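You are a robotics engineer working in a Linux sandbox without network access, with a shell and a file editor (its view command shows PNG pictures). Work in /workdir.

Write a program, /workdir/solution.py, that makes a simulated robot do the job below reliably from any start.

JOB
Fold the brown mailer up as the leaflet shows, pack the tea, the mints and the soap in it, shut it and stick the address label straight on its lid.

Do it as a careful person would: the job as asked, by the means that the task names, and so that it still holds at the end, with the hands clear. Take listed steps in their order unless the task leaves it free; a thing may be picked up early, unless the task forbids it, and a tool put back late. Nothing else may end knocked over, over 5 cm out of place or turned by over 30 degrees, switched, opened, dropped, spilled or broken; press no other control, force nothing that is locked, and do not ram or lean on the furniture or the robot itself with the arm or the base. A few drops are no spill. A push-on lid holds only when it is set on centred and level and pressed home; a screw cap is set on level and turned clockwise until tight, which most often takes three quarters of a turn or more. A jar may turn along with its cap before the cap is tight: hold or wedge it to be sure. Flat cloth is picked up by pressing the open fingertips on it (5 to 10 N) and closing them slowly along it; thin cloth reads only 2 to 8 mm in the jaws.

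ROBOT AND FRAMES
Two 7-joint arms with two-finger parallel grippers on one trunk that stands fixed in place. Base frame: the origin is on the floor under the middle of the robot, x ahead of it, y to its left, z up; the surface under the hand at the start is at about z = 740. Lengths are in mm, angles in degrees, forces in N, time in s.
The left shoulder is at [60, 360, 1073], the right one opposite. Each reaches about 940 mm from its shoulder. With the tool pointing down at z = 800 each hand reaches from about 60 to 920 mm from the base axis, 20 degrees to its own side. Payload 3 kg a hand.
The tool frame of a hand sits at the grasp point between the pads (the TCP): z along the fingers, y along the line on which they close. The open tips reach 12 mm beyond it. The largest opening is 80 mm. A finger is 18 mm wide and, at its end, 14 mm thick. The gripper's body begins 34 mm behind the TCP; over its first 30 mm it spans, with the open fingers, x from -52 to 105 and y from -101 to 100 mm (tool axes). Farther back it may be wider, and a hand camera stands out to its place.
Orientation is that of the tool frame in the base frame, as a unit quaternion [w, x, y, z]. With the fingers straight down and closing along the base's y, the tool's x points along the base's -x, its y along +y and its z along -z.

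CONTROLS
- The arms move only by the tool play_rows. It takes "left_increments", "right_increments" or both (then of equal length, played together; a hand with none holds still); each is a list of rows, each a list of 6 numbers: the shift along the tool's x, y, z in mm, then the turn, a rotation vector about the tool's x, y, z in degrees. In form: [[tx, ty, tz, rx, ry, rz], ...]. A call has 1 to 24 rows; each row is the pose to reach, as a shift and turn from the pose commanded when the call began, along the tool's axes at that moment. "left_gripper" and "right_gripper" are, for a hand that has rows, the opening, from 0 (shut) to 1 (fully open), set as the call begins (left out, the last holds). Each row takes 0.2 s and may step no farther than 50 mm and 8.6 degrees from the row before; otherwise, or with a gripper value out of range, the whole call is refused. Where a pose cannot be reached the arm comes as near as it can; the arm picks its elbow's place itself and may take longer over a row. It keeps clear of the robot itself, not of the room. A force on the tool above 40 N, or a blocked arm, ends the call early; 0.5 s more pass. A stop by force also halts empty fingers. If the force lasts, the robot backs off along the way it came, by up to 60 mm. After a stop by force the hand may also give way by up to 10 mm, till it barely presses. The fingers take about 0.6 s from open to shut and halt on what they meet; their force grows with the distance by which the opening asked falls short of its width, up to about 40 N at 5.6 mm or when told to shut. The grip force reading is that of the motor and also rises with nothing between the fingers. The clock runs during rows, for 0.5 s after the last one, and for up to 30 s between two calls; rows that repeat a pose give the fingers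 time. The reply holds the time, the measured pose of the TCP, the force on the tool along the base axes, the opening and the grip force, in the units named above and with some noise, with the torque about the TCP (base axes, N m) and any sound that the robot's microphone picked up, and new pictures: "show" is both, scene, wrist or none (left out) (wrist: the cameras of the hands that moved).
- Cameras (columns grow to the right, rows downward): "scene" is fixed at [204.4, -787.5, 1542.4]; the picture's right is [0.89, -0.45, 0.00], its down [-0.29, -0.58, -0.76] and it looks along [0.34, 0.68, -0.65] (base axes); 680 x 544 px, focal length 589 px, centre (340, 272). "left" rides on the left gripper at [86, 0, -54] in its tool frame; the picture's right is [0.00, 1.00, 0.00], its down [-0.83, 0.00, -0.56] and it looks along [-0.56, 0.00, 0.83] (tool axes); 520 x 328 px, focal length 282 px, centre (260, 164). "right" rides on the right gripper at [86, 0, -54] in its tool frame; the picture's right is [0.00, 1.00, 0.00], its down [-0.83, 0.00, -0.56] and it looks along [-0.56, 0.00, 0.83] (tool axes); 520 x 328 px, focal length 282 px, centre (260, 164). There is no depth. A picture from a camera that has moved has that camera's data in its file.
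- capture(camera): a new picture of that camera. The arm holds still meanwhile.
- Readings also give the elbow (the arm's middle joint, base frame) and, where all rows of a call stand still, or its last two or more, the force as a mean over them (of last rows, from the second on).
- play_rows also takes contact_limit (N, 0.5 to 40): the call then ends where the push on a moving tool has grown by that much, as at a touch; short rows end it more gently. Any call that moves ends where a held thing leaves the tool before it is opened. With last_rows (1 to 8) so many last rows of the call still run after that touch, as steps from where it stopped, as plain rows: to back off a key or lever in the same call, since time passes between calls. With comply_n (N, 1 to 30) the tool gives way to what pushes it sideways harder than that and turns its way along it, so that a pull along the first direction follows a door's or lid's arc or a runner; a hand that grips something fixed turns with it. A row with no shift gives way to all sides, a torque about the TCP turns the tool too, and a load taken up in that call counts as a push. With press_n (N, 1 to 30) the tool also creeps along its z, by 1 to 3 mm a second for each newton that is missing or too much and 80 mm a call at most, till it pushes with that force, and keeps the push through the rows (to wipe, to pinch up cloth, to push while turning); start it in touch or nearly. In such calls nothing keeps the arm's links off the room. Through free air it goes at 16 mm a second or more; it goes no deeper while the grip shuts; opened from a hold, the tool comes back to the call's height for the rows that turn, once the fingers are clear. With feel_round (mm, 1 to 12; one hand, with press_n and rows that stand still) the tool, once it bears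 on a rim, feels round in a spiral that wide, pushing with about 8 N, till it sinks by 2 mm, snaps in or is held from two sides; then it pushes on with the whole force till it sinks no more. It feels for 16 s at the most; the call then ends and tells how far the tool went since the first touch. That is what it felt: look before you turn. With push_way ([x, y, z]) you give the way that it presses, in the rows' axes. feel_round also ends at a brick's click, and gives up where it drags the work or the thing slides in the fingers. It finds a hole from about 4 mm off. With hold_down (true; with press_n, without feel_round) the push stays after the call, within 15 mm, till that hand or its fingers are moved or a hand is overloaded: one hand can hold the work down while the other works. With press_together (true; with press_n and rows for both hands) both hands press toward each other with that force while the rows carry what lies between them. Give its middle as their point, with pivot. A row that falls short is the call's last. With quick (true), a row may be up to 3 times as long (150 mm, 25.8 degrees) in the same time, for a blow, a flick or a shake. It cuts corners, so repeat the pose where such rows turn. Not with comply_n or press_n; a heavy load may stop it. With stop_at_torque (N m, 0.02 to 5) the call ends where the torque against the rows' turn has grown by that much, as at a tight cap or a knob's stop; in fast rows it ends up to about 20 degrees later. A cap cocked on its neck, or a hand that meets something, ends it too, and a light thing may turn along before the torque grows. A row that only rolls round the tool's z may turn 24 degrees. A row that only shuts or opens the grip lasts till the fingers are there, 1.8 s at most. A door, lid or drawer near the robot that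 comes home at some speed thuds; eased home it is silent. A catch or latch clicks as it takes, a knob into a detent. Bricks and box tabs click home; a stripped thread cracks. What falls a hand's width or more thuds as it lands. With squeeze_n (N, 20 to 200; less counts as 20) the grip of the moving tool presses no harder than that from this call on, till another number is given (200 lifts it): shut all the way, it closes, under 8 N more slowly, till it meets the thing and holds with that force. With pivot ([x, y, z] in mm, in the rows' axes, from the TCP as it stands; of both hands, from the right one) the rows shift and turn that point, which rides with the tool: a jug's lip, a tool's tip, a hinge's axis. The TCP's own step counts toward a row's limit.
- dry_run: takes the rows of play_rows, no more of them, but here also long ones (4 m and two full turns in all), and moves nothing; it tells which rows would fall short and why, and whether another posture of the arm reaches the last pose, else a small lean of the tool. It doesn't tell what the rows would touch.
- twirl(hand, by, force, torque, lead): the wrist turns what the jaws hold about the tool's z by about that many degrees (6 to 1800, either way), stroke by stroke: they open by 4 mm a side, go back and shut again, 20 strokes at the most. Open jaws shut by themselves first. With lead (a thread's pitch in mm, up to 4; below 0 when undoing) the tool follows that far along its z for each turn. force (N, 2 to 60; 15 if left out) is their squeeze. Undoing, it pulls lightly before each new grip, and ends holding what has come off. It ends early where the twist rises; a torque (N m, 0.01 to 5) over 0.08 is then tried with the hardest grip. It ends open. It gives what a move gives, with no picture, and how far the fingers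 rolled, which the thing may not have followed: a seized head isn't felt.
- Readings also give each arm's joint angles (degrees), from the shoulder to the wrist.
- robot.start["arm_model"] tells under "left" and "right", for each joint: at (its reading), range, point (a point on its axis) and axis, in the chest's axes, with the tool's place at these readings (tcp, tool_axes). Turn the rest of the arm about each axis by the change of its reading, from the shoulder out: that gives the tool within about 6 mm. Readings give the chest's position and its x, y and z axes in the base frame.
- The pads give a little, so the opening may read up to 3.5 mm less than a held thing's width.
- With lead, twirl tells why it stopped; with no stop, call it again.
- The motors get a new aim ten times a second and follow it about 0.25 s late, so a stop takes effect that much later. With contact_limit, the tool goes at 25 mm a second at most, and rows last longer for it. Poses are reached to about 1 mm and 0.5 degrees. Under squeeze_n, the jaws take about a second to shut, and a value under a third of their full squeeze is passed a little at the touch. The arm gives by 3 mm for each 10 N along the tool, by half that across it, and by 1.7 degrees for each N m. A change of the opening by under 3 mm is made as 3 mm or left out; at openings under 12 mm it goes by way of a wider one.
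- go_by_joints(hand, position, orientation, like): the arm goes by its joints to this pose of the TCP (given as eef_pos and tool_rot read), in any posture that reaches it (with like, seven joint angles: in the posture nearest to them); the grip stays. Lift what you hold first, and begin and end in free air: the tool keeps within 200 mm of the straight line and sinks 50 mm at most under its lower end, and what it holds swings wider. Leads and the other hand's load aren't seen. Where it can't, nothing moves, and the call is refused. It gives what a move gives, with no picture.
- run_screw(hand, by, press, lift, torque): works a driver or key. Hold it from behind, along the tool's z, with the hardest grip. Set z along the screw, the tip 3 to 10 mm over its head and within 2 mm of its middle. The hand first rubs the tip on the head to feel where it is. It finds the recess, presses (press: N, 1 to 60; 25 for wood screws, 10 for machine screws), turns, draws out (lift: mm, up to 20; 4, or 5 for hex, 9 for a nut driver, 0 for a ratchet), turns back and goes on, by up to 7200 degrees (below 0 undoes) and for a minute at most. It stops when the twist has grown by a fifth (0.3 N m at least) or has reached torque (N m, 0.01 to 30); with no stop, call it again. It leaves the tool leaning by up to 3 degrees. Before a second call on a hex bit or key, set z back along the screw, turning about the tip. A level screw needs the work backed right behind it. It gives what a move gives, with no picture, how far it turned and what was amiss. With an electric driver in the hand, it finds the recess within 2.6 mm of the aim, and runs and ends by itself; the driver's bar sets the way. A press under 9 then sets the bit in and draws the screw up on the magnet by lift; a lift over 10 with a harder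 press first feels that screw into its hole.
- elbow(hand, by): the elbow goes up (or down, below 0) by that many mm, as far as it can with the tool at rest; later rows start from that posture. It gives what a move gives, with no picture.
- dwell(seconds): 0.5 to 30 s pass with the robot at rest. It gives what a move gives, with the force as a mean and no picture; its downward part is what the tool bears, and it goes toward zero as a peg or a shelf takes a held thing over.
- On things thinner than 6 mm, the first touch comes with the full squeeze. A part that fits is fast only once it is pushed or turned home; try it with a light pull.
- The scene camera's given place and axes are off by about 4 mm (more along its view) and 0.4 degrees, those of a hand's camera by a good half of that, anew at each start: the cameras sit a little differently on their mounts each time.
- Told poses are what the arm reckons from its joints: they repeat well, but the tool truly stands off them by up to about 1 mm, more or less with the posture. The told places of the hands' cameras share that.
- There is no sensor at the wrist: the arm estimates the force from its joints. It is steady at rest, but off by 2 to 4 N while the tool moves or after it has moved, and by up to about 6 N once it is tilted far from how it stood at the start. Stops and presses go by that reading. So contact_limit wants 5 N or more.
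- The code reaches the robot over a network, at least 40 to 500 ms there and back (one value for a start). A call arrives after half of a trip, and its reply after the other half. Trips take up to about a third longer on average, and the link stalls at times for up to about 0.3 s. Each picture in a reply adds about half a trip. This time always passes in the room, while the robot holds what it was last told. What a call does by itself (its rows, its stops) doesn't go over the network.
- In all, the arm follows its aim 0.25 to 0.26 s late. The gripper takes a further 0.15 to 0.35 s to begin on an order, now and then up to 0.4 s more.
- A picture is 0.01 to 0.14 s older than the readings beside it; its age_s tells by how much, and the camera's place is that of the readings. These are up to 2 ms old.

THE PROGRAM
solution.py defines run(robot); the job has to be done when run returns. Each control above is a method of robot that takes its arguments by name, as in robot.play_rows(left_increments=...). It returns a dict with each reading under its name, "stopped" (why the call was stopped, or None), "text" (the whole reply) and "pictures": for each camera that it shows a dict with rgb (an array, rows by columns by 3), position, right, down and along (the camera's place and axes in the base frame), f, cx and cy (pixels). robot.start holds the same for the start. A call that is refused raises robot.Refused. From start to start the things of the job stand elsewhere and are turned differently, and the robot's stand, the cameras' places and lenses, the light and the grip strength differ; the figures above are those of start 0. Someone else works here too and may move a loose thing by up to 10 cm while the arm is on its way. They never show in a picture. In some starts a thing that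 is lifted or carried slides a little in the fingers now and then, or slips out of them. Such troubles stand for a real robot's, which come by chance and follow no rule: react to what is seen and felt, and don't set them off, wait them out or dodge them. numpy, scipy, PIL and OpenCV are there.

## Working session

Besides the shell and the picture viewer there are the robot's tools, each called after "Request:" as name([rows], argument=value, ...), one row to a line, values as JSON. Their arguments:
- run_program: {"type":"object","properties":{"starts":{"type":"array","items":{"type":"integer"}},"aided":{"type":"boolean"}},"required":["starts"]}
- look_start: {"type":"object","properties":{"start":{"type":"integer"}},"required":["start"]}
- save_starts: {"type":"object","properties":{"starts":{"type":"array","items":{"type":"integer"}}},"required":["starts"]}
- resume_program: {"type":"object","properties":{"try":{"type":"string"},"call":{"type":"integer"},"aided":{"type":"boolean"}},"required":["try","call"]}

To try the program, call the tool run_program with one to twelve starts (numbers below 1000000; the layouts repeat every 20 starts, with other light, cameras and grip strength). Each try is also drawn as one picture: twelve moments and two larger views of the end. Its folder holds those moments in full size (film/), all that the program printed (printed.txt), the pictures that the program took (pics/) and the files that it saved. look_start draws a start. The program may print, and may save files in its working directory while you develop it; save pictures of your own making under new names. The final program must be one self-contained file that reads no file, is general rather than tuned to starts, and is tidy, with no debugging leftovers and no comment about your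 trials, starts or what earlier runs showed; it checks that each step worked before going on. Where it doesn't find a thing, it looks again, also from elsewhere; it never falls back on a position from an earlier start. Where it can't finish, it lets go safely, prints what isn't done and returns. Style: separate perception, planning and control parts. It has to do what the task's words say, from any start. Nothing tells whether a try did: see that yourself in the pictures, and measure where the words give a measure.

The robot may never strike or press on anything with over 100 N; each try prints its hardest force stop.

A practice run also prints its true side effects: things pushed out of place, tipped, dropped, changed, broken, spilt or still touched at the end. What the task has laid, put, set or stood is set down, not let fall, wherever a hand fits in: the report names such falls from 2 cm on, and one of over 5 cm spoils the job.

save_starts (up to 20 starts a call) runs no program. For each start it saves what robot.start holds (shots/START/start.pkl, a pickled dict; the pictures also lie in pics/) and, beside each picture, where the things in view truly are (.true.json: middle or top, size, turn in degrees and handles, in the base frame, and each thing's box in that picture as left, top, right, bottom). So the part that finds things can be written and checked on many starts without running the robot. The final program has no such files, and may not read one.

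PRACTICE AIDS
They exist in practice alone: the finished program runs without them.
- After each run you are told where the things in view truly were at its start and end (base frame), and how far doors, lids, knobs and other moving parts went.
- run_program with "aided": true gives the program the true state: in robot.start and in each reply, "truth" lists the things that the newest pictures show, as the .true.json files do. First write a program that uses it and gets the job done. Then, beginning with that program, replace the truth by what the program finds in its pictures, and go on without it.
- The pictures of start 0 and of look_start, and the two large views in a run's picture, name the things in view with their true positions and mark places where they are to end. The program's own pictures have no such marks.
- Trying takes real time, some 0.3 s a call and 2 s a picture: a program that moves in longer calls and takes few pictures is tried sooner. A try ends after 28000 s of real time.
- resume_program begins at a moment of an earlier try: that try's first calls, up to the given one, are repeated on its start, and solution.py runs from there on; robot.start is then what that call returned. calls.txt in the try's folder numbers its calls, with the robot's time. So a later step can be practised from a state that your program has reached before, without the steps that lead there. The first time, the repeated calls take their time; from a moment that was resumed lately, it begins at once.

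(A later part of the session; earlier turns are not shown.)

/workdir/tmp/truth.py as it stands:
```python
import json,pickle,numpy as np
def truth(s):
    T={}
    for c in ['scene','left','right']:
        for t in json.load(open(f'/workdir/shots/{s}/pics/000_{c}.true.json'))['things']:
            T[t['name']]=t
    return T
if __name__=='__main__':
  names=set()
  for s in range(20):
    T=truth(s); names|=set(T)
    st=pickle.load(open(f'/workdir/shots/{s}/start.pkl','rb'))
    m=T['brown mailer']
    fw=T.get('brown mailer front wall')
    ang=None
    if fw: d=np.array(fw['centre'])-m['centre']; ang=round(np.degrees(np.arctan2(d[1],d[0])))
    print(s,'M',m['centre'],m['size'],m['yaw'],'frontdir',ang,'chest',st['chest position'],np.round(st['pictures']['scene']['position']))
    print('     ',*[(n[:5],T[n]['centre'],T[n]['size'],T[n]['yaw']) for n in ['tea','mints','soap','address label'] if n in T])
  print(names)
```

```bash
cd /workdir && cat src/40_arm.py src/50_moves.py
```

```text
# ======================================================================================
# Planning: the arms
# ======================================================================================

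# The right arm as (length, offset, quarter twists) of its links and tool; the left arm mirrors it.
LINKS = [(0, 333, 0), (0, 0, -1), (0, 316, 1), (82.5, 0, 1), (-82.5, 384, -1), (0, 0, 1), (88, 0, 1), (0, 207, 0)]
JOINT_SIGN = vec(1, 1, 1, -1, 1, -1, 1)
JOINT_ZERO = vec(0, 0, 0, 0, 0, 180, 45)
JOINT_LOW = vec(-120, -70, -130, 30, -164, -33, -209)
JOINT_HIGH = vec(130, 99, 130, 174, 164, 179, 119)
TOOL_TURN = 135
ARM_FOOT = vec(60, -360, 740)
SHOULDER = ARM_FOOT + (0, 0, 333)
MIRROR = np.diag([1.0, -1, 1, 1])
# Balls that cover an arm: link (7 is the tool), centre in the link's frame, radius.
BALLS = np.array(
    [(2, 0, 0, z, 62) for z in (-220, -145, -70)] + [(3, 0, 0, z, 62) for z in (-50, 50)]
    + [(4, 0, 0, z, 60) for z in (-290, -215)] + [(4, 0, 82, z, 34) for z in (-160, -115, -70)]
    + [(4, 0, 75, 0, 52), (6, 40, 40, 82, 30)] + [(5, 0, 0, z, 52) for z in (-65, 5)]
    + [(6, 0, 0, z, 48) for z in (-40, 10, 60)]
    + [(7, 0, y, z, 27) for y in (-80, -40, 0, 40, 80) for z in (-58, -95)]
    + [(7, 90, 0, -63, 19), (7, 55, 0, -82, 12), (7, -36, 0, -63, 24)]
    + [(7, 0, side * y, z, 13) for side in SIDES for y, z in ((12, 1), (44, 1), (56, -22))], float)
RADII = BALLS[:, 4]
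UPPER_ARM, ON_LINKS, ON_HAND = BALLS[:, 0] < 4, BALLS[:, 0] < 6, BALLS[:, 0] == 7


def link_frames(joints):
    """Frames (3 x 4) of the right arm's links and tool, for any stack of postures."""
    angles = [*np.moveaxis(np.radians(JOINT_SIGN * joints + JOINT_ZERO), -1, 0)[..., None], math.radians(TOOL_TURN)]
    frames = np.empty((*joints.shape[:-1], 8, 3, 4))
    x, y, z, origin = *np.eye(3), ARM_FOOT
    for i, (length, offset, twist) in enumerate(LINKS):
        if twist:
            y, z = twist * z, -twist * y
        origin = origin + length * x + offset * z
        c, s = np.cos(angles[i]), np.sin(angles[i])
        x, y = c * x + s * y, c * y - s * x
        for column, values in enumerate((x, y, z, origin)):
            frames[..., i, :, column] = values
    return frames


def as_right(hand, poses):
    return poses if hand == 'right' else MIRROR @ poses @ MIRROR


def tool_pose(hand, joints):
    return as_right(hand, np.vstack([link_frames(joints)[7], (0, 0, 0, 1)]))


def arm_balls(hand, joints):
    frames = link_frames(joints)[..., BALLS[:, 0].astype(int), :, :]
    centres = np.einsum('...bij,bj->...bi', frames, lifted(BALLS[:, 1:4], 1))
    return centres if hand == 'right' else centres * (1, -1, 1)


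def ball_gaps(balls_a, balls_b, radii_a=RADII, radii_b=RADII):
    squares = (balls_a ** 2).sum(-1)[..., None] + (balls_b ** 2).sum(-1)[..., None, :]
    return np.sqrt(abs(squares - 2 * balls_a @ balls_b.swapaxes(-1, -2))) - radii_a[:, None] - radii_b


def postures_at(goals, spacing):
    """The right arm's postures at the tool's poses, for a row of angles of its last joint: (pose index, joints)."""
    def dot(a, b):
        return (a * b).sum(-1, keepdims=True)

    def shoulder_from_wrist(elbow):
        return 82.5 - 82.5 * np.cos(elbow) - 316 * np.sin(elbow), 82.5 * np.sin(elbow) - 316 * np.cos(elbow) - 384

    last = np.arange(JOINT_LOW[6] + spacing / 2, JOINT_HIGH[6], spacing) + JOINT_ZERO[6]
    q7, wrist_way, shoulder_way = np.array(list(itertools.product(np.radians(last), SIDES, SIDES))).T[..., None]
    tool_x, tool_y, tool_z, point = np.moveaxis(goals[:, None, :3], -1, 0)
    turn = q7 + math.radians(TOOL_TURN)
    x6, y6 = np.cos(turn) * tool_x - np.sin(turn) * tool_y, -tool_z
    reach = SHOULDER - point + 207 * tool_z + 88 * x6
    elbows = np.radians(np.linspace(-178, -28, 300))
    q4 = np.interp(np.sqrt(dot(reach, reach)), np.hypot(*shoulder_from_wrist(elbows)), elbows, np.nan, np.nan)
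    across, along = shoulder_from_wrist(q4)
    share = along / np.hypot(dot(reach, x6), dot(reach, y6))
    q6 = np.arctan2(dot(reach, x6), dot(reach, y6)) + wrist_way * np.arccos(np.where(abs(share) <= 1, share, np.nan))
    x5, y4 = np.cos(q6) * x6 - np.sin(q6) * y6, np.sin(q6) * x6 + np.cos(q6) * y6
    x4 = (reach - along * y4) / across
    q5 = np.arctan2(-dot(x5, np.cross(x4, y4)), dot(x5, x4))
    x3, z3 = np.cos(q4) * x4 - np.sin(q4) * y4, np.sin(q4) * x4 + np.cos(q4) * y4
    q1 = np.arctan2(shoulder_way * z3[..., 1:2], shoulder_way * z3[..., :1])
    q2 = shoulder_way * np.arccos(z3[..., 2:].clip(-1, 1))
    q3 = np.arctan2(shoulder_way * np.cross(z3, x3)[..., 2:], -shoulder_way * x3[..., 2:])
    angles = np.degrees(np.concatenate(np.broadcast_arrays(q1, q2, q3, q4, q5, q6, q7), -1))
    joints = JOINT_LOW + (JOINT_SIGN * (angles - JOINT_ZERO) - JOINT_LOW) % 360
    valid = (joints < JOINT_HIGH).all(-1)
    return np.nonzero(valid)[0], joints[valid]


def followed(joints, goals):
    """The postures that the right arm takes for nearby poses: it moves its joints as little as it can."""
    for _ in range(2):
        frames = link_frames(joints)
        tool, axes = frames[:, 7], frames[:, :7, :, 2] * JOINT_SIGN[:, None]
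        miss = np.c_[(goals[:, :3, 3] - tool[..., 3]) / 1000, np.cross(tool[..., :3], goals[:, :3, :3], axis=1).sum(2) / 2]
        effect = np.concatenate([np.cross(axes, tool[:, None, :, 3] - frames[:, :7, :, 3]) / 1000, axes], 2)
        change = effect @ np.linalg.solve(effect.swapaxes(1, 2) @ effect + 1e-6 * np.eye(6), miss[..., None])
        joints = joints + np.degrees(change[..., 0])
    return joints


def joint_tracks(hand, paths, spacing):
    """The ways in which an arm can follow each of the paths: (path index, joints along it, degrees to spare)."""
    paths = as_right(hand, paths)
    index, joints = postures_at(paths[:, 0], spacing)
    tracks = np.repeat(joints[:, None], paths.shape[1], 1)
    spare, alive = np.full(len(index), 25.0), np.arange(len(index))
    for k in range(paths.shape[1]):
        before = tracks[alive, max(k - 1, 0)]
        tracks[alive, k] = joints = followed(before, paths[index[alive], k])
        margins = np.c_[joints - JOINT_LOW, JOINT_HIGH - joints, 40 - 1.2 * abs(joints - before), spare[alive]]
        spare[alive] = margins.min(1)
        alive = alive[spare[alive] > 1]
    return index[alive], tracks[alive], spare[alive]
# ======================================================================================
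# Planning: the hands' paths
#
# They are given in the frame of the thing that is worked on, for the mailer's side at +x and
# its end at +y; a Leg mirrors them to the others.
# ======================================================================================

TIP, FINGER_HALF, FINGER_THICK = 12.2, 8.8, 14.2
DOWN = np.diag([-1.0, 1, -1])
MAILER = Thing(mailer_parts())
SQUARE = 88.0
EAR_SPOT = vec(EAR_HINGE + 46, -HALF_DEPTH - 43, MID)
EAR_PAD = vec(0, 0, 3.6)
SIDE_LEAN, SIDE_OPENING = 66, 45
STRADDLE = 56
LID_TOP = 66.5
LABEL_SHIFT, LABEL_LEAN = 19.0, 55
# Where the things go in the box: x, the hand's roll, the height of its fingertips.
SLOTS = {'tea': (-49, -12, 17), 'soap': (49, 12, 17), 'mints': (0, 0, 26)}
ITEM_LEAN, ITEM_DEPTH = 12, 13


def facing(direction, lean=0):
    """Fingers down with the camera toward the direction; a lean swings the fingertips that way."""
    return rot_z(direction + 180) @ rot_y(lean) @ DOWN


def hand_at(point, axes, spot=(0, 0, TIP)):
    """The pose that brings a spot of the hand to the point."""
    return pose(point - axes @ spot, axes)


def pressing(point, direction, lean):
    """The lowest edge of the leaning fingertips on the point."""
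    return hand_at(point, facing(direction, lean), (-math.copysign(FINGER_HALF, lean), 0, TIP))


def from_above(hand_pose, height):
    return [raised(hand_pose, height), hand_pose]


def on_its_back(back, front):
    return MAILER.like(angles={**dict.fromkeys(EARS, 90), 'back': back, 'front': front}, lies_on='back').local_frames()


# ---- Ears and wings: the outer pad of the open hand takes the flap over to lie flat, and it springs back to upright.

def at_flap(hinge, y, angle, radius, roll, lift=0):
    c, s = cos_sin(angle)
    point = (hinge + radius * c + MID * s, y, radius * s + MID - MID * c + lift)
    return hand_at(point, rot_y(roll) @ facing(90), (0, 40, TIP))


def at_ear(angle, beyond, roll=2.5, lift=0):
    return at_flap(EAR_HINGE, 92, angle, EAR_LENGTH + beyond, roll, lift)


def at_wing(angle, beyond, roll, lift=0):
    return at_flap(WING_HINGE, 195, angle, WING_LENGTH + beyond, roll, lift)


def ear_lift(beyond, lift):
    """The pad, pressed against the flat ear's edge, takes it up by friction."""
    return [at_ear(angle, beyond, np.interp(angle, (10, 45), (2.5, 30)), lift)
            for angle in (0, 1, 2, 4, 6, 8, *range(10, 56, 3))]


def flap_over(at, last_roll, last_lift):
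    """The finger goes under a flap that stands a little up, takes it over, and lets it come back."""
    over = [at(angle, *from_table([(8, -5, 25, 0), (30, -8, 35, 0), (50, -10, 35, 0), (110, -10, last_roll, 0),
                                   (150, -10 + last_lift, last_roll, 0),
                                   (176, -10 + 1.7 * last_lift, last_roll, last_lift)], angle))
            for angle in (11, 16, 22, *range(30, 173, 8), 176)]
    return [at(7.5, 1, 25), at(7.5, -4, 25)] + over + [at(angle, -10, last_roll) for angle in range(164, 69, -12)]


BASE_HOLD = pressing((-52, -3, CARD), -90, -25)
EAR_START = at_ear(0, 6)
EAR_RELEASE = [at_ear(55, 9, 30), at_ear(40, 9, 30), at_ear(25, 9, 28), at_ear(8, 9, 25)]
EAR_OVER = flap_over(at_ear, 3, 0)
WING_START = at_wing(7.5, 12, 25)
WING_LIFT = [at_wing(7.5, -4, 25)] + [at_wing(angle, *from_table([(8, -5, 30, 8), (25, -7, 30, 26), (45, -10, 30, 26)], angle))
                                      for angle in range(8, 61, 6)]
WING_RELEASE = [at_wing(56, 14, 30, 26), at_wing(35, 14, 30, 20), at_wing(8, 14, 25)]
WING_OVER = flap_over(at_wing, 18, 3)
RIDGE_HOLD = pressing((-40, HALF_DEPTH + 12, 126.3), -90, -20)
RIDGE_TILT = [turned_about(vec(0, 60, 0), rot_x(angle)) @ RIDGE_HOLD for angle in range(10)]


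# ---- Front and back wall: a hand on a front ear swings the base up till the mailer lies on its back.

def ear_pinch(back, front, lean, spot=EAR_SPOT):
    return hand_at(moved(on_its_back(back, front)['ear', 1, -1], spot), facing(-90, lean), EAR_PAD)


def swing(folds):
    """The pinching hand by the sum of the two walls' angles."""
    table = [(0, 0, 0, 0), (25, 25, 0, -5), (50, 50, 0, -10), (80, 75, 5, -12), (96, 80, 16, -12), (140, 85, 55, 30),
             (2 * SQUARE, SQUARE, SQUARE, 65)]
    return [ear_pinch(*from_table(table, fold)) for fold in folds]


SWING_HELD = swing([0, *range(1, 16, 2), *range(18, 51, 4), *range(54, 97, 3)])
SWING_FREE = [raised(hand_pose, -4) for hand_pose in swing(range(100, 177, 4))]
BACK_HOLD = pressing((-35, 104, CARD), -90, 45)
BACK_LEAVE = [pose(shift) @ BACK_HOLD for shift in ((0, 10, 15), (-60, 70, 90))]
ROOF_HOLD = hand_at(moved(on_its_back(SQUARE, SQUARE)['front'], (-25, -HALF_DEPTH - 26.5, 0)),
                    rot_x(180 - 2 * SQUARE) @ facing(180, -20), (FINGER_HALF, 0, TIP))


# ---- Side walls: the inner finger swings the wall round and rolls its lining in; then the jaws squeeze both.

def at_side(out, along, height, lean):
    return hand_at((SIDE_HINGE + out, HALF_DEPTH + along, height), facing(-90, lean),
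                   (0, (SIDE_OPENING + FINGER_THICK) / 2, TIP))


def side_fold():
    def swinging(angle, height=96, lean=0):
        c, s = cos_sin(angle)
        off = MID + FINGER_HALF * c + FINGER_THICK / 2 * s
        return at_side(116 * c + off * s, 116 * s - off * c - height * cos_sin(SQUARE)[0], height, lean)

    def rolling(angle):
        c, s = cos_sin(angle)
        radius, off = 52 - angle / 18, MID + FINGER_THICK / 2 * c + 3.7 * s
        return at_side(off * c - (radius + 2) * s, 63 + (5 + off) * s + radius * c, 62, SIDE_LEAN)

    upright = ((84, 96, 10), (86, 96, 30), (88, 96, 50), (89, 90, SIDE_LEAN), (90, 62, SIDE_LEAN))
    return ([swinging(angle) for angle in range(0, 81, 8)] + [swinging(*row) for row in upright]
            + [rolling(angle) for angle in range(0, 91, 9)]
            + [at_side(3 - SIDE_OPENING - FINGER_THICK / 2, along, 62, SIDE_LEAN) for along in (66, 60, 54, 48, 42, 39)])


def over_side(opening, twist=0, along=39, height=62):
    """The jaws on both sides of a side wall, the outer pad on it."""
    out = MID + 17 * max(0, cos_sin(twist)[1])
    return hand_at((SIDE_HINGE + out, HALF_DEPTH + along, height), rot_z(twist) @ facing(-90, SIDE_LEAN),
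                   (0, -opening / 2, TIP))


SIDE_START = at_side(116, -26, 96, 0)
SIDE_FOLD = side_fold()
SIDE_SQUEEZE = [(33, over_side(34)), (23, over_side(24, 4)), (0, over_side(18, 6))]
SIDE_LOCK = [over_side(13, -14), over_side(10), over_side(11, 9)]
WALL_PINCH = over_side(9.7, along=48, height=95)
BACK_CREASE = vec(0, HALF_DEPTH, MID)
UPRIGHT_SHIFT = 110
UPRIGHTING = [raised(WALL_PINCH, 15)] + [
    pose((0, UPRIGHT_SHIFT * angle / 90, lift)) @ turned_about(BACK_CREASE, rot_x(angle)) @ WALL_PINCH
    for angle, lift in [(angle, 25) for angle in range(10, 91, 10)] + [(90, 6)]]
UPRIGHT_PINCH = turned_about(BACK_CREASE, rot_x(90)) @ WALL_PINCH


# ---- Packing.

def item_grasp(name):
    return hand_at((0, 0, ITEM_SIZES[name][2] - ITEM_DEPTH), facing(180, -ITEM_LEAN))


def item_release(name):
    x, roll, height = SLOTS[name]
    return hand_at((x, -8, height), rot_y(-roll) @ facing(-90, -ITEM_LEAN))


# ---- Shutting: a pinch on the tuck bends it and the lid; then the open hand straddles both and leads the tuck in.

def on_tuck(lid, tuck, radius, off=0):
    """A point of the tuck, with the lid bent forward from upright and the tuck from the lid."""
    (c, s), (c2, s2) = cos_sin(lid), cos_sin(lid + tuck)
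    return vec(0, HALF_DEPTH - LID_LENGTH * s - radius * s2 + off * c2, MID + WALL_HEIGHT + LID_LENGTH * c + radius * c2 + off * s2)


def on_lid(lid, radius, off):
    c, s = cos_sin(lid)
    return vec(0, HALF_DEPTH - radius * s + off * c, MID + WALL_HEIGHT + radius * c + off * s)


def tuck_pinch(lid, tuck, sink):
    return pose(on_tuck(lid, tuck, 50) - (0, 0, sink), rot_x(lid + tuck) @ facing(0))


def straddling(lid, tuck):
    """The front pad on the tuck, the rear finger just over the lid."""
    point = on_tuck(lid, tuck, 41, MID)
    under = 4 - (point - on_lid(lid, 0, 0)) @ vec(0, *cos_sin(lid))
    tilt = max(lid - 90 + math.degrees(math.asin(min(under / STRADDLE, 1))), 0)
    return hand_at(point, rot_x(tilt) @ facing(0), (0, STRADDLE / 2, TIP))


def lid_press(lid, radius, tilt, sink):
    return hand_at(on_lid(lid, radius, MID - sink), rot_x(tilt) @ facing(0), (0, -STRADDLE / 2, TIP))


BACKSTOP = hand_at((0, 63, 60), facing(-90, 72), (FINGER_HALF, 0, TIP))
BACKSTOP_WAY = [pose((0, 40, 120)) @ BACKSTOP, pose((0, 15, 0)) @ BACKSTOP, BACKSTOP]
TUCK_BEND = ([tuck_pinch(min(6, tuck / 5), tuck, min(3, tuck / 3)) for tuck in range(0, 93, 4)]
             + [tuck_pinch(lid, np.interp(lid, (6, 16, 50), (88, 72, 38)), 3) for lid in range(6, 51, 2)]
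             + [tuck_pinch(lid, *from_table([(22, 46, 0), (46, 42, 3)], lid)) for lid in range(46, 21, -4)])
TUCK_IN = [straddling(*row) for row in ((22, 43), (26, 55), (31, 67), (37, 79), (43, 90), (50, 100), (56, 108),
                                        (60, 112), (63, 112), (66, 111))]
LID_DOWN = [lid_press(*row) for row in ((67, 70, 26, 2), (69, 73, 16, 3), (71, 76, 0, 4), (75, 82, -5, 5),
                                        (80, 90, -5, 5), (85, 98, -5, 5), (90, 102, -5, 5))]


# ---- The label: it hangs from its near end, is laid far end first, and is pressed on along its length.

def label_hold(x, y, height):
    return hand_at((x, y, height), rot_x(LABEL_LEAN) @ facing(180))


LABEL_PICK = [label_hold(0, y, height) for y, height in ((-75, 160), (-60, 80), (-29, 80))]
LABEL_PEEL = [label_hold(0, y, height) for y, height in ((-26, 90), (-20, 105), (-10, 125), (-10, 200))]


def label_laying(x):
    return [label_hold(x, -14, 220), label_hold(x, -14, 125)] + [
        label_hold(x, LABEL_SIZE[1] / 2 - math.sqrt((73.2 + over / 30) ** 2 - over ** 2), LID_TOP + over)
        for over in (49, 44, 38, 32, 26, 20)]


def label_press(x, y):
    return pressing((x, y, LID_TOP), 90, -20)
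```

```bash
cd /workdir && cat src/60_placement.py src/65_acts.py src/70_control.py dev/tail.py tmp/sv.py
```

```text
# ======================================================================================
# Planning: which arm does what, in which posture, and where the mailer has to be for it
# ======================================================================================

AS_IS, FLIP = np.eye(4), pose(axes=rot_z(180))
EITHER = (AS_IS, FLIP)
BOTH_HANDS = 15 * np.outer(ON_HAND, ON_HAND)
PARKED = vec(-3, -23, 0, 134, 0, 69, -93)
# A merit is the least of a plan's margins, in degrees for joints and in steps of 2 mm for distances.
GOOD, BEARABLE = 9, 3


class Leg:
    """A hand's path, mirrored to a side and an end; the hand may be turned in itself by any of the turns.

    The other hand rests at the end of the leg before, during all of this one or the given share of it.
    A grip is the pose in the mailer's frame at which the hand carries it along.
    """

    def __init__(self, path, side=1, end=1, turns=(AS_IS,), shared=1.0, grip=None, at_feeder=False):
        few = path[:1]
        for hand_pose in path[1:]:
            if len(spaced(few[-1], [hand_pose], 25, 7)) > 1 or hand_pose is path[-1]:
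                few.append(hand_pose)
        self.path = np.array(few[:1] + spaced(few[0], few[1:], 50, 14))
        self.checked = np.unique(np.linspace(0, len(self.path) - 1, len(self.path) // 3 + 2).round().astype(int))
        self.side, self.shared, self.at_feeder = side, math.ceil(shared * len(self.checked)), at_feeder
        self.before = np.diag([side, end, 1.0, 1])
        self.carried = np.eye(4)[None] if grip is None else self.before @ self.path[self.checked] @ np.linalg.inv(grip)
        self.afters = [turn @ np.diag([1, side * end, 1.0, 1]) for turn in turns]


class Post(namedtuple('Post', 'hand joints before after')):
    """A leg as planned: the hand, its first posture, and the way from the leg's poses to the room's."""

    def __call__(self, poses):
        return list(self.before @ np.reshape(poses, (-1, 4, 4)) @ self.after)


# Legs that the hands take in turn; spots of the mailer that have to lie on the table; who may begin.
Act = namedtuple('Act', 'legs spots hands', defaults=((), HANDS))
Option = namedtuple('Option', 'merit posts balls')
Plan = namedtuple('Plan', 'merit act posts')


def leaning(*leans):
    """Turns of a pressing hand about its fingertips, each with the camera on either side."""
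    return [turned_about(vec(0, 0, TIP), rot_y(lean)) @ flip for lean in leans for flip in EITHER]


def hand_balls(poses):
    return moved(poses, BALLS[ON_HAND, 1:4])


def arm_clearance(balls, room, feeder=True):
    """How clear an arm is of the room, the table and itself."""
    rest = balls[..., ~UPPER_ARM & ~ON_HAND, :], RADII[~UPPER_ARM & ~ON_HAND]
    own = ball_gaps(balls[..., UPPER_ARM, :][..., :2, :], balls[..., ON_HAND, :], RADII[:2], RADII[ON_HAND])
    return np.min([(room.clearance(rest[0]) - rest[1]).min(-1), (rest[0][..., 2] - rest[1]).min(-1) - TABLE - 15,
                   (room.clearance(balls[..., ON_HAND, :], feeder) - RADII[ON_HAND]).min(-1), own.min((-1, -2))], 0)


def leg_options(leg, hand, frames, room, standing, spacing):
    """The ways to take a leg, best first, for each of the frames (a dict) that has any."""
    cases = [(key, after) for key in frames for after in leg.afters]
    paths = np.array([frames[key] @ leg.before @ leg.path @ after for key, after in cases])
    clear = (room.clearance(hand_balls(paths[:, leg.checked]), not leg.at_feeder) - RADII[ON_HAND]).min((1, 2))
    free = np.nonzero(clear > 2 * BEARABLE)[0]
    index, tracks, spare = joint_tracks(hand, paths[free], spacing)
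    index, balls = free[index], arm_balls(hand, tracks[:, leg.checked])
    merits = np.minimum(spare, arm_clearance(balls, room, not leg.at_feeder).min(1) / 2)
    strain = abs(tracks[:, 0] - PARKED)[:, :6].max(1) / 60
    options = {}
    for i in np.argsort(strain - merits):
        key, after = cases[index[i]]
        if merits[i] > BEARABLE and len(options.get(key, ())) < 40:
            gaps = ball_gaps(balls[i][:, ON_LINKS], moved(frames[key] @ leg.carried, standing), RADII[ON_LINKS], 0)
            merit = min(merits[i], gaps.min(initial=99) / 2)
            post = Post(hand, tracks[i, 0], frames[key] @ leg.before, after)
            options.setdefault(key, []).append(Option(merit - strain[i] / 4, [post], balls[i]))
    return options


def chained(earlier, later, leg):
    """Each later option after the earlier one that suits it best."""
    result = []
    for option in later:
        best = Option(BEARABLE, None, None)
        for before in earlier:
            if min(before.merit, option.merit) > best.merit:
                gaps = ball_gaps(option.balls[:leg.shared], before.balls[-1])
                merit = min(before.merit, option.merit, (gaps + BOTH_HANDS).min() / 2)
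                if merit > best.merit:
                    best = Option(merit, before.posts + option.posts, option.balls)
        result += [best] if best.posts else []
    return sorted(result, key=lambda option: -option.merit)


def best_plans(acts, shape, frames, room, spacing=20):
    """The best plan for each of the frames at which one of the acts can be done on a mailer of that shape."""
    outline = shape.outline_points(45) if shape else np.zeros((0, 3))
    plans = {}
    for act in acts:
        for first in act.hands:
            hands = [first, OTHER[first]] * len(act.legs)
            left = {key: frame for key, frame in frames.items() if plans.get(key, (0,))[0] < 2 * GOOD
                    and all(room.inland(moved(frame, (*spot, 0))) > 8 for spot in act.spots)}
            options = []
            for leg, hand in reversed(list(zip(act.legs, hands))):
                options.insert(0, leg_options(leg, hand, left, room, outline[outline[:, 2] > 30], spacing) if left else {})
                left = {key: left[key] for key in options[0]}
            for key in left:
                chain = [Option(99, [], arm_balls(OTHER[first], PARKED[None]))]
                for i, leg in enumerate(act.legs):
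                    chain = chained(chain, options[i][key], leg)
                if chain and chain[0].merit > plans.get(key, (0,))[0]:
                    plans[key] = Plan(chain[0].merit, act, chain[0].posts)
    return plans


def way_between(hand, start, goal, other_joints, room, mailer_points, hanging=0):
    """Postures in a row from start to goal that keep the arm and what hangs from it clear, or None."""
    other = arm_balls(OTHER[hand], other_joints)
    shares = np.linspace(0, 1, 13)[:, None]
    middle = (start + goal) / 2
    vias = np.r_[[middle, PARKED], middle + np.random.default_rng(0).normal((0, -15, 0, 0, 0, 0, 0), 22, (250, 7))]
    vias = vias.clip(JOINT_LOW + 5, JOINT_HIGH - 5)
    best = (-15, None)
    for via in sorted(vias, key=lambda via: np.linalg.norm(via - middle)):
        track = np.r_[start + shares * (via - start), via + shares[1:] * (goal - via)]
        balls = arm_balls(hand, track)
        load = link_frames(track)[:, 7, None, :, 3] * (1, 1 if hand == 'right' else -1, 1)
        balls, radii = np.concatenate([balls, load], 1), np.r_[RADII, hanging]
        clear = np.min([arm_clearance(balls[:, :-1], room), room.clearance(load[:, 0]) - hanging,
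                        ball_gaps(balls, other, radii).min((1, 2)), (balls[..., 2] - radii).min(1) - TABLE - 25,
                        ball_gaps(balls, mailer_points, radii, 0).min((1, 2), initial=99)], 0)
        rising = 4 * np.arange(len(track))
        wanted = np.minimum(np.minimum(clear[0] + rising, clear[-1] + rising[::-1]) - 4, 35)
        best = max(best, ((clear - wanted).min(), [goal] if np.allclose(via, middle) else [via, goal]), key=lambda way: way[0])
        if best[0] >= 0:
            break
    return best[1]


class Floor:
    """The places to which the mailer, shaped as it is, can be slid, and the routes there."""

    AXES = np.arange(220, 781, 20.0), np.arange(-320, 401, 20.0), np.arange(-180, 180, 5.0)

    def __init__(self, mailer, room):
        self.start = mailer.place
        self.places = np.stack(np.meshgrid(*self.AXES, indexing='ij'), -1).reshape(-1, 3)
        outline = mailer.outline_points(40)
        free = room.clearance(lifted(CELLS.reshape(-1, 2), TABLE + CARD)).reshape(CELLS.shape[:2])
        shifts = lifted(self.places[::len(self.AXES[2]), :2], 0)[:, None]
        self.margins = np.stack([np.minimum(room.read(free, points).min(1), room.inland(points.mean(1)) / 2 - 20)
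                                 for yaw in self.AXES[2] for points in [shifts + outline @ rot_z(yaw).T]], 1).ravel()
        toll = 1 + (np.maximum(25 - self.margins, 0) / 6) ** 2 + 200 * (self.margins < 0)
        nodes = np.arange(len(self.places)).reshape([len(axis) for axis in self.AXES])
        padded = np.pad(np.pad(nodes, ((1, 1), (1, 1), (0, 0)), 'edge'), ((0, 0), (0, 0), (1, 1)), 'wrap')
        steps = np.array(list(itertools.product((-1, 0, 1), repeat=3)))
        neighbours = np.lib.stride_tricks.sliding_window_view(padded, (3, 3, 3)).reshape(-1, len(steps))
        weights = toll[neighbours] * np.linalg.norm(steps * (20, 20, 14), axis=1)
        graph = sparse.csr_matrix((weights.ravel(), neighbours.ravel(), np.arange(0, weights.size + 1, len(steps))))
        self.costs, self.came_from = sparse.csgraph.dijkstra(graph, indices=self.nearest(self.start), return_predecessors=True)

    def nearest(self, place):
        return int(np.linalg.norm(np.c_[self.places[:, :2] - place[:2], wrapped(self.places[:, 2] - place[2])], axis=1).argmin())

    def route(self, goal):
        nodes = [self.nearest(goal)]
        while self.came_from[nodes[-1]] >= 0:
            nodes.append(self.came_from[nodes[-1]])
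        places = np.vstack([self.start, self.places[nodes[-2:0:-1]], goal])
        places[:, 2] = np.unwrap(places[:, 2], period=360)
        places[1:-1] = (places[:-2] + places[1:-1] + places[2:]) / 3
        return list(places)

    def best_for(self, stages, room):
        """The place that suits the first of the stages (acts, shape), and as many of the later ones as it can."""
        usable = (self.margins > 12) & (self.costs < 4000) & (self.places[:, 2] % 10 == 0)
        usable &= (self.places[:, 0] + self.places[:, 1]) % 40 == 0
        nodes = sorted(np.nonzero(usable)[0], key=lambda node: self.costs[node])
        scores = {}
        for batch in np.split(nodes, [500, 1500, 3500]):
            frames = {node: frame_of(self.places[node]) for node in batch}
            merits = {node: plan.merit for node, plan in best_plans(*stages[0], frames, room).items()}
            scores.update({node: self.costs[node] + 150 * max(14 - merit, 0) for node, merit in merits.items()})
            if sum(merit > GOOD for merit in merits.values()) > 20:
                break
        if not scores:
            return None
        frames = {node: frame_of(self.places[node]) for node in sorted(scores, key=scores.get)[:300]}
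        for acts, shape in stages[1:]:
            plans = best_plans(acts, shape, frames, room)
            for node in frames:
                scores[node] += 50 * max(12 - plans[node].merit, 0) if node in plans else 600
        return self.places[min(frames, key=scores.get)]
def ear_acts(ear):
    _, side, end = ear
    work = from_above(EAR_START, 170) + ear_lift(-3, 0) + EAR_RELEASE + EAR_OVER + [raised(EAR_OVER[-1], 100)]
    return [Act([Leg(from_above(BASE_HOLD, 170), side, end, EITHER), Leg(work, side, end, EITHER)],
                [(side * 170, end * 92), (side * -52, 0)])]


def side_leg(side):
    return Leg(from_above(SIDE_START, 90) + SIDE_FOLD + SIDE_LOCK + [backed(SIDE_LOCK[-1], 70)], side)


def swing_acts():
    return [Act([Leg(from_above(BACK_HOLD, 110), side, turns=leaning(0, -22)),
                 Leg([raised(SWING_HELD[0], 150)] + SWING_HELD + SWING_FREE, side, shared=0.55),
                 Leg(from_above(ROOF_HOLD, 90), side, turns=EITHER), side_leg(side)],
                [(x, HALF_DEPTH) for x in (-90, 90)] + [(0, 150)]) for side in SIDES]


def side_acts(side):
    return [Act([Leg(from_above(RIDGE_HOLD, 90), side, turns=EITHER), side_leg(side)],
                [(x, HALF_DEPTH) for x in (-90, 90)] + [(0, 150)])]


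def wing_acts(side):
    work = from_above(WING_START, 170) + WING_LIFT + WING_RELEASE + WING_OVER + [raised(WING_OVER[-1], 130)]
    return [Act([Leg(from_above(RIDGE_HOLD, 90) + RIDGE_TILT, side, turns=EITHER), Leg(work, side)],
                [(x, HALF_DEPTH) for x in (-90, 90)] + [(0, 195)])]


def upright_acts():
    way = from_above(backed(WALL_PINCH, 45), 110) + [WALL_PINCH] + UPRIGHTING + [backed(UPRIGHTING[-1], 70)]
    return [Act([Leg(way, side)], [(x, UPRIGHT_SHIFT + y) for x in (-100, 100) for y in (-55, 55)]) for side in SIDES]


UPRIGHT_SPOTS = [(x, y) for x in (-100, 100) for y in (-90, 60)]


def release_acts(name, hands):
    release = item_release(name)
    return [Act([Leg([pose((0, -50, 170)) @ release, backed(release, 70), release])], UPRIGHT_SPOTS, hands)]


def shut_acts():
    work = [raised(TUCK_BEND[0], 60)] + TUCK_BEND + [backed(TUCK_BEND[-1], 45)] + TUCK_IN + LID_DOWN
    return [Act([Leg(BACKSTOP_WAY), Leg(work + [raised(LID_DOWN[-1], 70)], turns=EITHER)], UPRIGHT_SPOTS)]


def label_pick_acts(hand, flip):
    return [Act([Leg(LABEL_PICK + LABEL_PEEL, turns=(flip,), at_feeder=True)], hands=(hand,))]


def label_lay_acts(hand, flip):
    return [Act([Leg(label_laying(way * LABEL_SHIFT), way, way, (flip,)),
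                 Leg([pose((0, 40, 140)) @ label_press(way * LABEL_SHIFT, 20), label_press(way * LABEL_SHIFT, 20)], way, way)],
                UPRIGHT_SPOTS, (hand,)) for way in SIDES]
# ======================================================================================
# Control
# ======================================================================================

class Setback(Exception):
    """A step did not go as planned."""


class Arms:
    """The two arms. aims holds the poses that they were last told."""

    def __init__(self, robot):
        self.robot, self.reply = robot, robot.start
        self.aims = {hand: self.pose(hand) for hand in HANDS}
        self.clicks = 0

    def pose(self, hand):
        w, x, y, z = self.reply[hand + '_tool_rot']
        return pose(self.reply[hand + '_eef_pos'], Rotation.from_quat((x, y, z, w)).as_matrix())

    def joints(self, hand):
        return vec(*self.reply[hand + '_joint angles'])

    def opening(self, hand):
        return self.reply[hand + '_grip_width']

    def give(self, hand):
        """How far the hand is pushed off its aim."""
        return self.pose(hand)[:3, 3] - self.aims[hand][:3, 3]

    def play(self, hand, rows, opening, options):
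        """One call of rows; tells why it ended early, if it did."""
        shifts = np.linalg.inv(self.aims[hand]) @ np.array(rows)
        arguments = {hand + '_increments': [[*map(float, shift[:3, 3]), *map(float, turn_of(shift[:3, :3]))] for shift in shifts]}
        if opening is not None:
            arguments[hand + '_gripper'] = min(float(opening) / 80, 1)
        if 'press_n' in options:
            arguments['push_way'] = [float(-value) for value in self.aims[hand][2, :3]]
        self.reply = self.robot.play_rows(**arguments, **options)
        lines = self.reply['text'].splitlines()
        self.clicks += sum(line.count('click') for line in lines if line.startswith('heard'))
        trouble = self.reply['stopped'] or next((line for line in lines if 'out of reach' in line), None)
        self.aims[hand] = self.pose(hand) if trouble else rows[-1]
        if self.reply['stopped'] and OTHER[hand] in self.reply['stopped']:
            self.aims[OTHER[hand]] = self.pose(OTHER[hand])
        return trouble

    def follow(self, hand, poses, opening=None, step=45, turn=8, carrying=False, **options):
        """Takes the hand through the poses, in rows of at most this step and turn."""
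        rows = spaced(self.aims[hand], poses, step, turn)
        for _ in range(len(rows) // 24 + 4):
            batch = rows[:24]
            trouble = self.play(hand, batch, opening, options)
            if trouble and (carrying or 'held thing' not in trouble):
                raise Setback(trouble)
            if trouble:
                reached = np.argmin([np.linalg.norm((row - self.aims[hand]) * (150, 150, 150, 1)) for row in batch])
                rows = spaced(self.aims[hand], rows[reached:], step, turn)
            else:
                rows = rows[24:]
            if not rows:
                return
        raise Setback('the hand keeps stopping')

    def grip(self, hand, opening, **options):
        self.follow(hand, [self.aims[hand]] * 4, opening, **options)

    def press_on(self, hand, contact, force, opening=80, hold=True):
        """Comes down on a surface and presses on it with this force; with hold, till the hand is moved."""
        self.follow(hand, [raised(contact, 25), raised(contact, 5)], opening)
        self.follow(hand, [raised(contact, -1)], step=1.5)
        self.press_along(hand, [self.aims[hand]] * 6, force, hold_down=hold)

    def press_along(self, hand, poses, force, step=5, turn=2, hold_down=True):
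        self.follow(hand, poses, step=step, turn=turn, press_n=force, hold_down=hold_down)

    def swing_to(self, hand, goal, splits=3):
        """Goes by the joints to a posture, in strokes short enough to keep to the straight way between them."""
        start = self.joints(hand)
        strokes = math.ceil((abs(goal - start) / (70, 70, 70, 70, 110, 110, 220)).max())
        for joints in np.linspace(start, goal, strokes + 1)[1:]:
            target = tool_pose(hand, joints)
            x, y, z, w = map(float, Rotation.from_matrix(target[:3, :3]).as_quat())
            try:
                self.reply = self.robot.go_by_joints(hand=hand, position=target[:3, 3].tolist(), orientation=[w, x, y, z],
                                                     like=joints.tolist())
            except self.robot.Refused as refusal:
                if not splits:
                    raise Setback(str(refusal)) from None
                self.swing_to(hand, (self.joints(hand) + joints) / 2, splits - 1)
                self.swing_to(hand, joints, splits - 1)
            self.aims[hand] = self.pose(hand)
            if self.reply['stopped']:
                raise Setback(self.reply['stopped'])
# ---- development wrapper (not part of the final program)
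import pickle,base64,zlib,time,traceback
_log=open('log.txt','w')
def log(*a): _log.write(' '.join(str(x) for x in a)+'\n'); _log.flush()
np.set_printoptions(precision=1,suppress=True,linewidth=200)
class Logged:
    def __init__(s,robot,n=0):
        s.r=robot; s.start=robot.start; s.Refused=robot.Refused; s.n=n; s.T={}; s.take(s.start); s.pics=[]
    def take(s,r):
        t=r.get('truth') or []
        t=t['things'] if isinstance(t,dict) else t
        for x in t: s.T[x['name'].replace('brown mailer ','')]=x
    def __getattr__(s,name):
        def call(**kw):
            try: r=getattr(s.r,name)(**kw)
            except s.Refused as e: s.n+=1; log('   #%d REFUSED'%s.n,name,str(e)[:200]); raise
            s.n+=1; s.take(r)
            ex=[l for l in r.get('text','').split('\n') if not l.startswith(('time','left_','right_','chest','left joints','right joints','stops so far'))]
            if ex and name!='capture': log('   #%d'%s.n,name,' / '.join(ex)[:170])
            if name=='capture':
                c=kw['camera']; p=dict(r['pictures'][c]); p.pop('rgb')
                with open('caps.pkl','ab') as o: pickle.dump((s.n,c,p,r.get('truth')),o)
            return r
        return call
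def run(robot):
    r=Logged(robot); A=Arms(r); R=Room(CELLS[...,0]>0,CELLS[...,0]>2000); no=np.zeros((0,3))
    def go(h,q):
        for v in way_between(h,A.joints(h),q,A.joints(OTHER[h]),R,no): A.swing_to(h,v)
        log(h,r.n,A.joints(h)-q,A.reply['time']); r.capture(camera=h)
    for h in HANDS: go(h,PARKED)
    for h in HANDS:
        for P in (pose((340,-280,1150),facing(170)),pose((640,-230,1100),facing(-10)),pose((480,-200,1030),facing(-110))):
            _,J=postures_at(P[None],10); go(h,J[abs(J-PARKED)[:,:6].max(1).argmin()])
        go(h,PARKED)
    r.capture(camera='scene')
```

```bash
cd /workdir && cat lg mont; ls runs/063_start8 runs/063_start8/pics; cat runs/063_start8/log.txt; cat runs/063_start2/log.txt; cat dev/fake.py; cat tmp/lays.py; ls tmp
```

```text
#!/bin/bash
cat /workdir/runs/$1*/log.txt | sed -E "s/'(lbe|rbe|lfe|rfe|liw|low|lwt|row|rwt|riw)': [0-9.]*,? ?//g"
#!/usr/bin/env python
import cv2,glob,numpy as np,sys
# mont RUN PATTERN COLS SCALE [LAST] [rot] [x0,y0,x1,y1]
a=sys.argv; F=sorted(glob.glob(f'/workdir/runs/{a[1]}*/pics/*{a[2]}.png'),key=lambda f:int(f.split('/')[-1].split('_')[0])); n=int(a[3]); s=float(a[4])
if len(a)>5: F=eval('F['+a[5]+']') if ':' in a[5] else [F[int(i)] for i in a[5].split(',')]
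I=[]
for f in F:
    i=cv2.imread(f)
    if len(a)>7: x0,y0,x1,y1=map(int,a[7].split(',')); i=i[y0:y1,x0:x1]
    if len(a)>6: i=np.ascontiguousarray(np.rot90(i,int(a[6])))
    i=cv2.resize(i,None,fx=s,fy=s,interpolation=cv2.INTER_CUBIC); cv2.putText(i,f.split('/')[-1][:-4],(3,14),0,.45,(0,255,255)); I.append(i)
H=max(i.shape[0] for i in I); W=max(i.shape[1] for i in I); I=[np.pad(i,((0,H-i.shape[0]),(0,W-i.shape[1]),(0,0))) for i in I]
I+=[I[0]*0]*(-len(I)%n); cv2.imwrite('/workdir/tmp/a.png',np.vstack([np.hstack(I[k:k+n]) for k in range(0,len(I),n)]))
runs/063_start8:
calls.txt
caps.pkl
film
film.png
log.txt
pics
printed.txt
solution.py

runs/063_start8/pics:
000_left.json
000_left.png
000_right.json
000_right.png
000_scene.json
000_scene.png
002_left.json
002_left.png
005_right.json
005_right.png
007_left.json
007_left.png
010_left.json
010_left.png
012_left.json
012_left.png
015_left.json
015_left.png
017_right.json
017_right.png
020_right.json
020_right.png
022_right.json
022_right.png
025_right.json
025_right.png
026_scene.json
026_scene.png
left 1 [ 1.3  0.2 -1.1 -0.1 -0.5  0.2  0.6] 3.1
right 3 [ 1.5 -0.2 -1.3  0.2 -0.7 -0.2  0.7] 7.6
left 5 [-0.5 -0.1  0.5  0.   0.2 -0.1 -0.1] 11.8
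left 7 [ 1.6 -0.2 -1.7  0.2  0.4 -0.2 -0.3] 17.5
left 9 [-0.8 -0.   0.8 -0.1  0.   0.1  0.2] 21.3
left 11 [ 0.2 -0.3 -0.3  0.3  0.1 -0.3 -0.2] 23.7
right 13 [-0.4 -0.1  0.3  0.   0.4 -0.2 -0.4] 27.9
right 15 [ 1.1 -0.  -1.  -0.   0.1 -0.  -0.2] 33.6
right 17 [ 0.2 -0.  -0.2  0.1  0.3 -0.3 -0.1] 37.4
right 19 [ 0.3 -0.1 -0.5  0.2  0.1 -0.2 -0.2] 39.7
left 1 [ 1.6 -0.2 -1.4  0.2 -0.5 -0.2  0.3] 2.9
right 3 [ 1.1 -0.1 -1.   0.2 -0.4 -0.1  0.1] 6.4
left 5 [-0.5  0.   0.3  0.   0.4 -0.1 -0.3] 10.1
left 7 [ 0.9 -0.1 -1.  -0.   0.3 -0.1 -0.3] 15.2
left 9 [-0.5 -0.   0.5 -0.1  0.1  0.   0. ] 18.4
left 11 [ 0.6 -0.1 -0.5  0.1 -0.2  0.   0.2] 20.5
right 13 [-0.4 -0.2  0.2  0.2  0.3 -0.2 -0.5] 24.1
right 15 [ 0.6 -0.  -0.6 -0.  -0.  -0.  -0.1] 29.3
right 17 [ 0.5  0.2 -0.5 -0.2  0.   0.2  0.1] 32.5
right 19 [ 0.7 -0.1 -0.7  0.1  0.  -0.1  0.2] 34.5
"""Kinematic stand-in for the robot: checks reach and clearances of a program offline."""
import sys,pickle; sys.path+=['/workdir/dev','/workdir/tmp']
from geo import *
def R2q(R): x,y,z,w=Rot.from_matrix(R).as_quat(); return [w,x,y,z]
class Fake:
    Refused=Exception
    def __init__(s,start=None,joints=None,quiet=False):
        st=pickle.load(open(f'/workdir/shots/{start}/start.pkl','rb'))
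        s.j={h:np.array(joints[h] if joints else st[h+'_joint angles']) for h in('left','right')}; s.w={'left':80,'right':80}; s.n=0; s.hist=[]; s.bad=[]; s.quiet=quiet
        s.start=s.reply()
        from truth import truth
        T=truth(start); s.start['truth']=list(T.values()); s.obst=[]
        for t in T.values():
            if t['name']=='label feeder':
                Q=Rot.from_euler('z',t['yaw'],degrees=True).as_matrix(); s.obst=[(Convex('feeder',boxv((-62,62),(-62,62),(0,77)),10),np.array([*t['centre'][:2],740.]),Q)]
    def reply(s):
        r={'stopped':None,'text':'','time':0,'pictures':{}}
        for h in s.j:
            F=frames(h,s.j[h])[7]; r.update({h+'_eef_pos':F[:3,3].round(1).tolist(),h+'_tool_rot':R2q(F[:3,:3]),h+'_wrist_force':[0,0,0],h+'_torque':[0,0,0],h+'_grip_width':s.w[h],h+'_grip_force':0,h+'_joint angles':s.j[h].round(1).tolist()})
        return r
    def go_by_joints(s,hand,position,orientation,like=None):
        s.n+=1; w,x,y,z=orientation; s.j[hand],ep,ea=ik(hand,s.j[hand] if like is None else like,np.array(position),Rot.from_quat([x,y,z,w]).as_matrix(),it=200); return s.reply()
    def capture(s,camera): s.n+=1; return {'truth':[],'pictures':{}}
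    def dwell(s,seconds): s.n+=1; return s.reply()
    def play_rows(s,**a):
        s.n+=1; H=[h for h in s.j if h+'_increments' in a]; F0={h:frames(h,s.j[h])[7] for h in H}; worst=(1e9,); low=(1e9,); short=0
        for h in H:
            if h+'_gripper' in a: s.w[h]=a[h+'_gripper']*80
        N=len(a[H[0]+'_increments'])
        for i in range(N):
            for h in H:
                row=np.array(a[h+'_increments'][i]); p=F0[h][:3,3]+F0[h][:3,:3]@row[:3]; R=F0[h][:3,:3]@Rot.from_rotvec(row[3:],degrees=True).as_matrix()
                s.j[h],ep,ea=ik(h,s.j[h],p,R); short=max(short,ep,ea); low=min(low,lowest(hand(p,R,s.w[h]))+(h,))
                if s.obst and (i%3==2 or i==N-1) and p[2]<900: worst=min(worst,gap(hand(p,R,s.w[h]),s.obst))
            if i%3==2 or i==N-1: worst=min(worst,armgap(s.j['left'],s.j['right'],s.w['left'],s.w['right']))
        s.hist.append(({h:s.j[h].copy() for h in s.j},dict(s.w)))
        marg={h:np.minimum(s.j[h]-LO,HI-s.j[h]) for h in H}
        if worst[0]<25 or low[0]<4 or short>0.5 or min(m.min() for m in marg.values())<4:
            s.bad.append((min(worst[0],low[0]*4,-short*10 if short>0.5 else 99,min(m.min() for m in marg.values())*4),f'[call {s.n}] gap {worst} low {low} short {short:.1f} '+str({h[0]:s.j[h].round().astype(int).tolist() for h in H})))
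        return s.reply()
    def show(s,k,c,yaw,ang,out='/workdir/tmp/a.png',**kw):
        j,w=s.hist[k]; G=[(blank(c,yaw,ang),(200,150,90))]; C=[]
        for h,col in(('left',(120,160,255)),('right',(255,130,130))):
            F=frames(h,j[h])[7]; G.append((hand(F[:3,3],F[:3,:3],w[h]),col)); C+=[(x,col) for x in capsules(h,j[h])[4:]]
        cv2.imwrite(out,render(G,C,centre=(c[0],c[1],830),**kw)[...,::-1])
if __name__=='__main__':
    import importlib.util,io,contextlib
    sp=importlib.util.spec_from_file_location('sol','/workdir/solution.py'); m=importlib.util.module_from_spec(sp); sp.loader.exec_module(m)
    f=Fake(int(sys.argv[1]))
    if getattr(m,'RESUME',None):
        f.n=m.RESUME[0]
        for h in f.j:
            p,R=map(np.array,m.RESUME[1][h]); j=m.RESUME[2][h] if len(m.RESUME)>2 else f.j[h]; f.j[h]=ik(h,np.array(j),p,R,it=300)[0]
        f.start=dict(f.reply(),truth=f.start['truth'])
    with contextlib.redirect_stdout(io.StringIO()): m.run(f)
    print('calls',f.n,'flagged',len(f.bad)); [print(t) for _,t in sorted(f.bad)[:4]]
    if len(sys.argv)>2: exec(sys.argv[2])
import sys,time; sys.path+=['/workdir','/workdir/tmp']
from solution import *
from truth import truth
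EDGE=[373,333,177,217,327,230,267,377,223,283,180,283,232,277,225,277,383,283,383,297]
FOOT={9:((790,150),(820,-270)),0:((933,85),(877,-333)),1:((830,300),(830,-127)),3:((667,340),(743,-72)),7:((907,67),(923,-352)),11:((843,200),(837,-223)),15:((833,262),(823,-162)),16:((910,0),(893,-420)),17:((823,315),(807,-110)),18:((867,345),(917,-72)),19:((817,295),(877,-120))}
def world(s):
    T=truth(s); leaf=np.zeros(CELLS.shape[:2],np.uint8)
    if s in FOOT: a,b=map(np.array,FOOT[s]); P=np.array([a,b,b+(200,0),a+(200,0)],float)
    else: t=T['leaflet' if 'leaflet' in T else [k for k in T if 'leaf' in k][0]]; P=moved(frame_of((*t['centre'][:2],t['yaw'])),lifted(centred(t['size'][:2]),0))[:,:2]
    cv2.fillPoly(leaf,[((P-CELLS[0,0])/CELL).round().astype(np.int32)[:,::-1].copy()],1)
    table=(CELLS[...,0]>EDGE[s])&(CELLS[...,0]<EDGE[s]+740)&(CELLS[...,1]<590)&(CELLS[...,1]>-650)
    R=Room(table,leaf>0); pl=lambda t:vec(*t['centre'][:2],t['yaw'])
    lab=pl(T['address label']) if 'address label' in T else vec(360,-290,-90)
    R.feeder=new_feeder().like(place_of(frame_of(lab)@pose((0,42,0))))
    R.items={n:new_item(n).like(pl(T[n])) for n in ITEM_SIZES}
    return R,MAILER.like(pl(T['brown mailer']))
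def empty():
    return Room(CELLS[...,0]>150,CELLS[...,0]>1200)
EARSUP=dict.fromkeys(EARS,90)
def sidesup(*S): return {k:v for s in S for k,v in ((('wall',s),90),(('rim',s),80),(('lining',s),99.5))}
CSH=MAILER.like((0,0,0),{**EARSUP,'back':88,'front':88},'back')
BOX=CSH.like(angles=sidesup(-1,1)); WG=BOX.like(angles={('wing',1):90,('wing',-1):90}); UP=WG.like(lies_on='base'); SHUT=UP.like(angles={'lid':90,'tuck':90})
a.png
arm_old.py
b.png
body.py
body2.py
col.py
lay.py
lays.py
lib0.py
lib1.py
maps.py
mont.py
o1
o2
rect.py
s1.py
sc0.png
sc12.png
sc18.png
sc6.png
sv.py
t1.py
t2.py
t3.py
t4.py
t5.py
t6.py
truth.py
```

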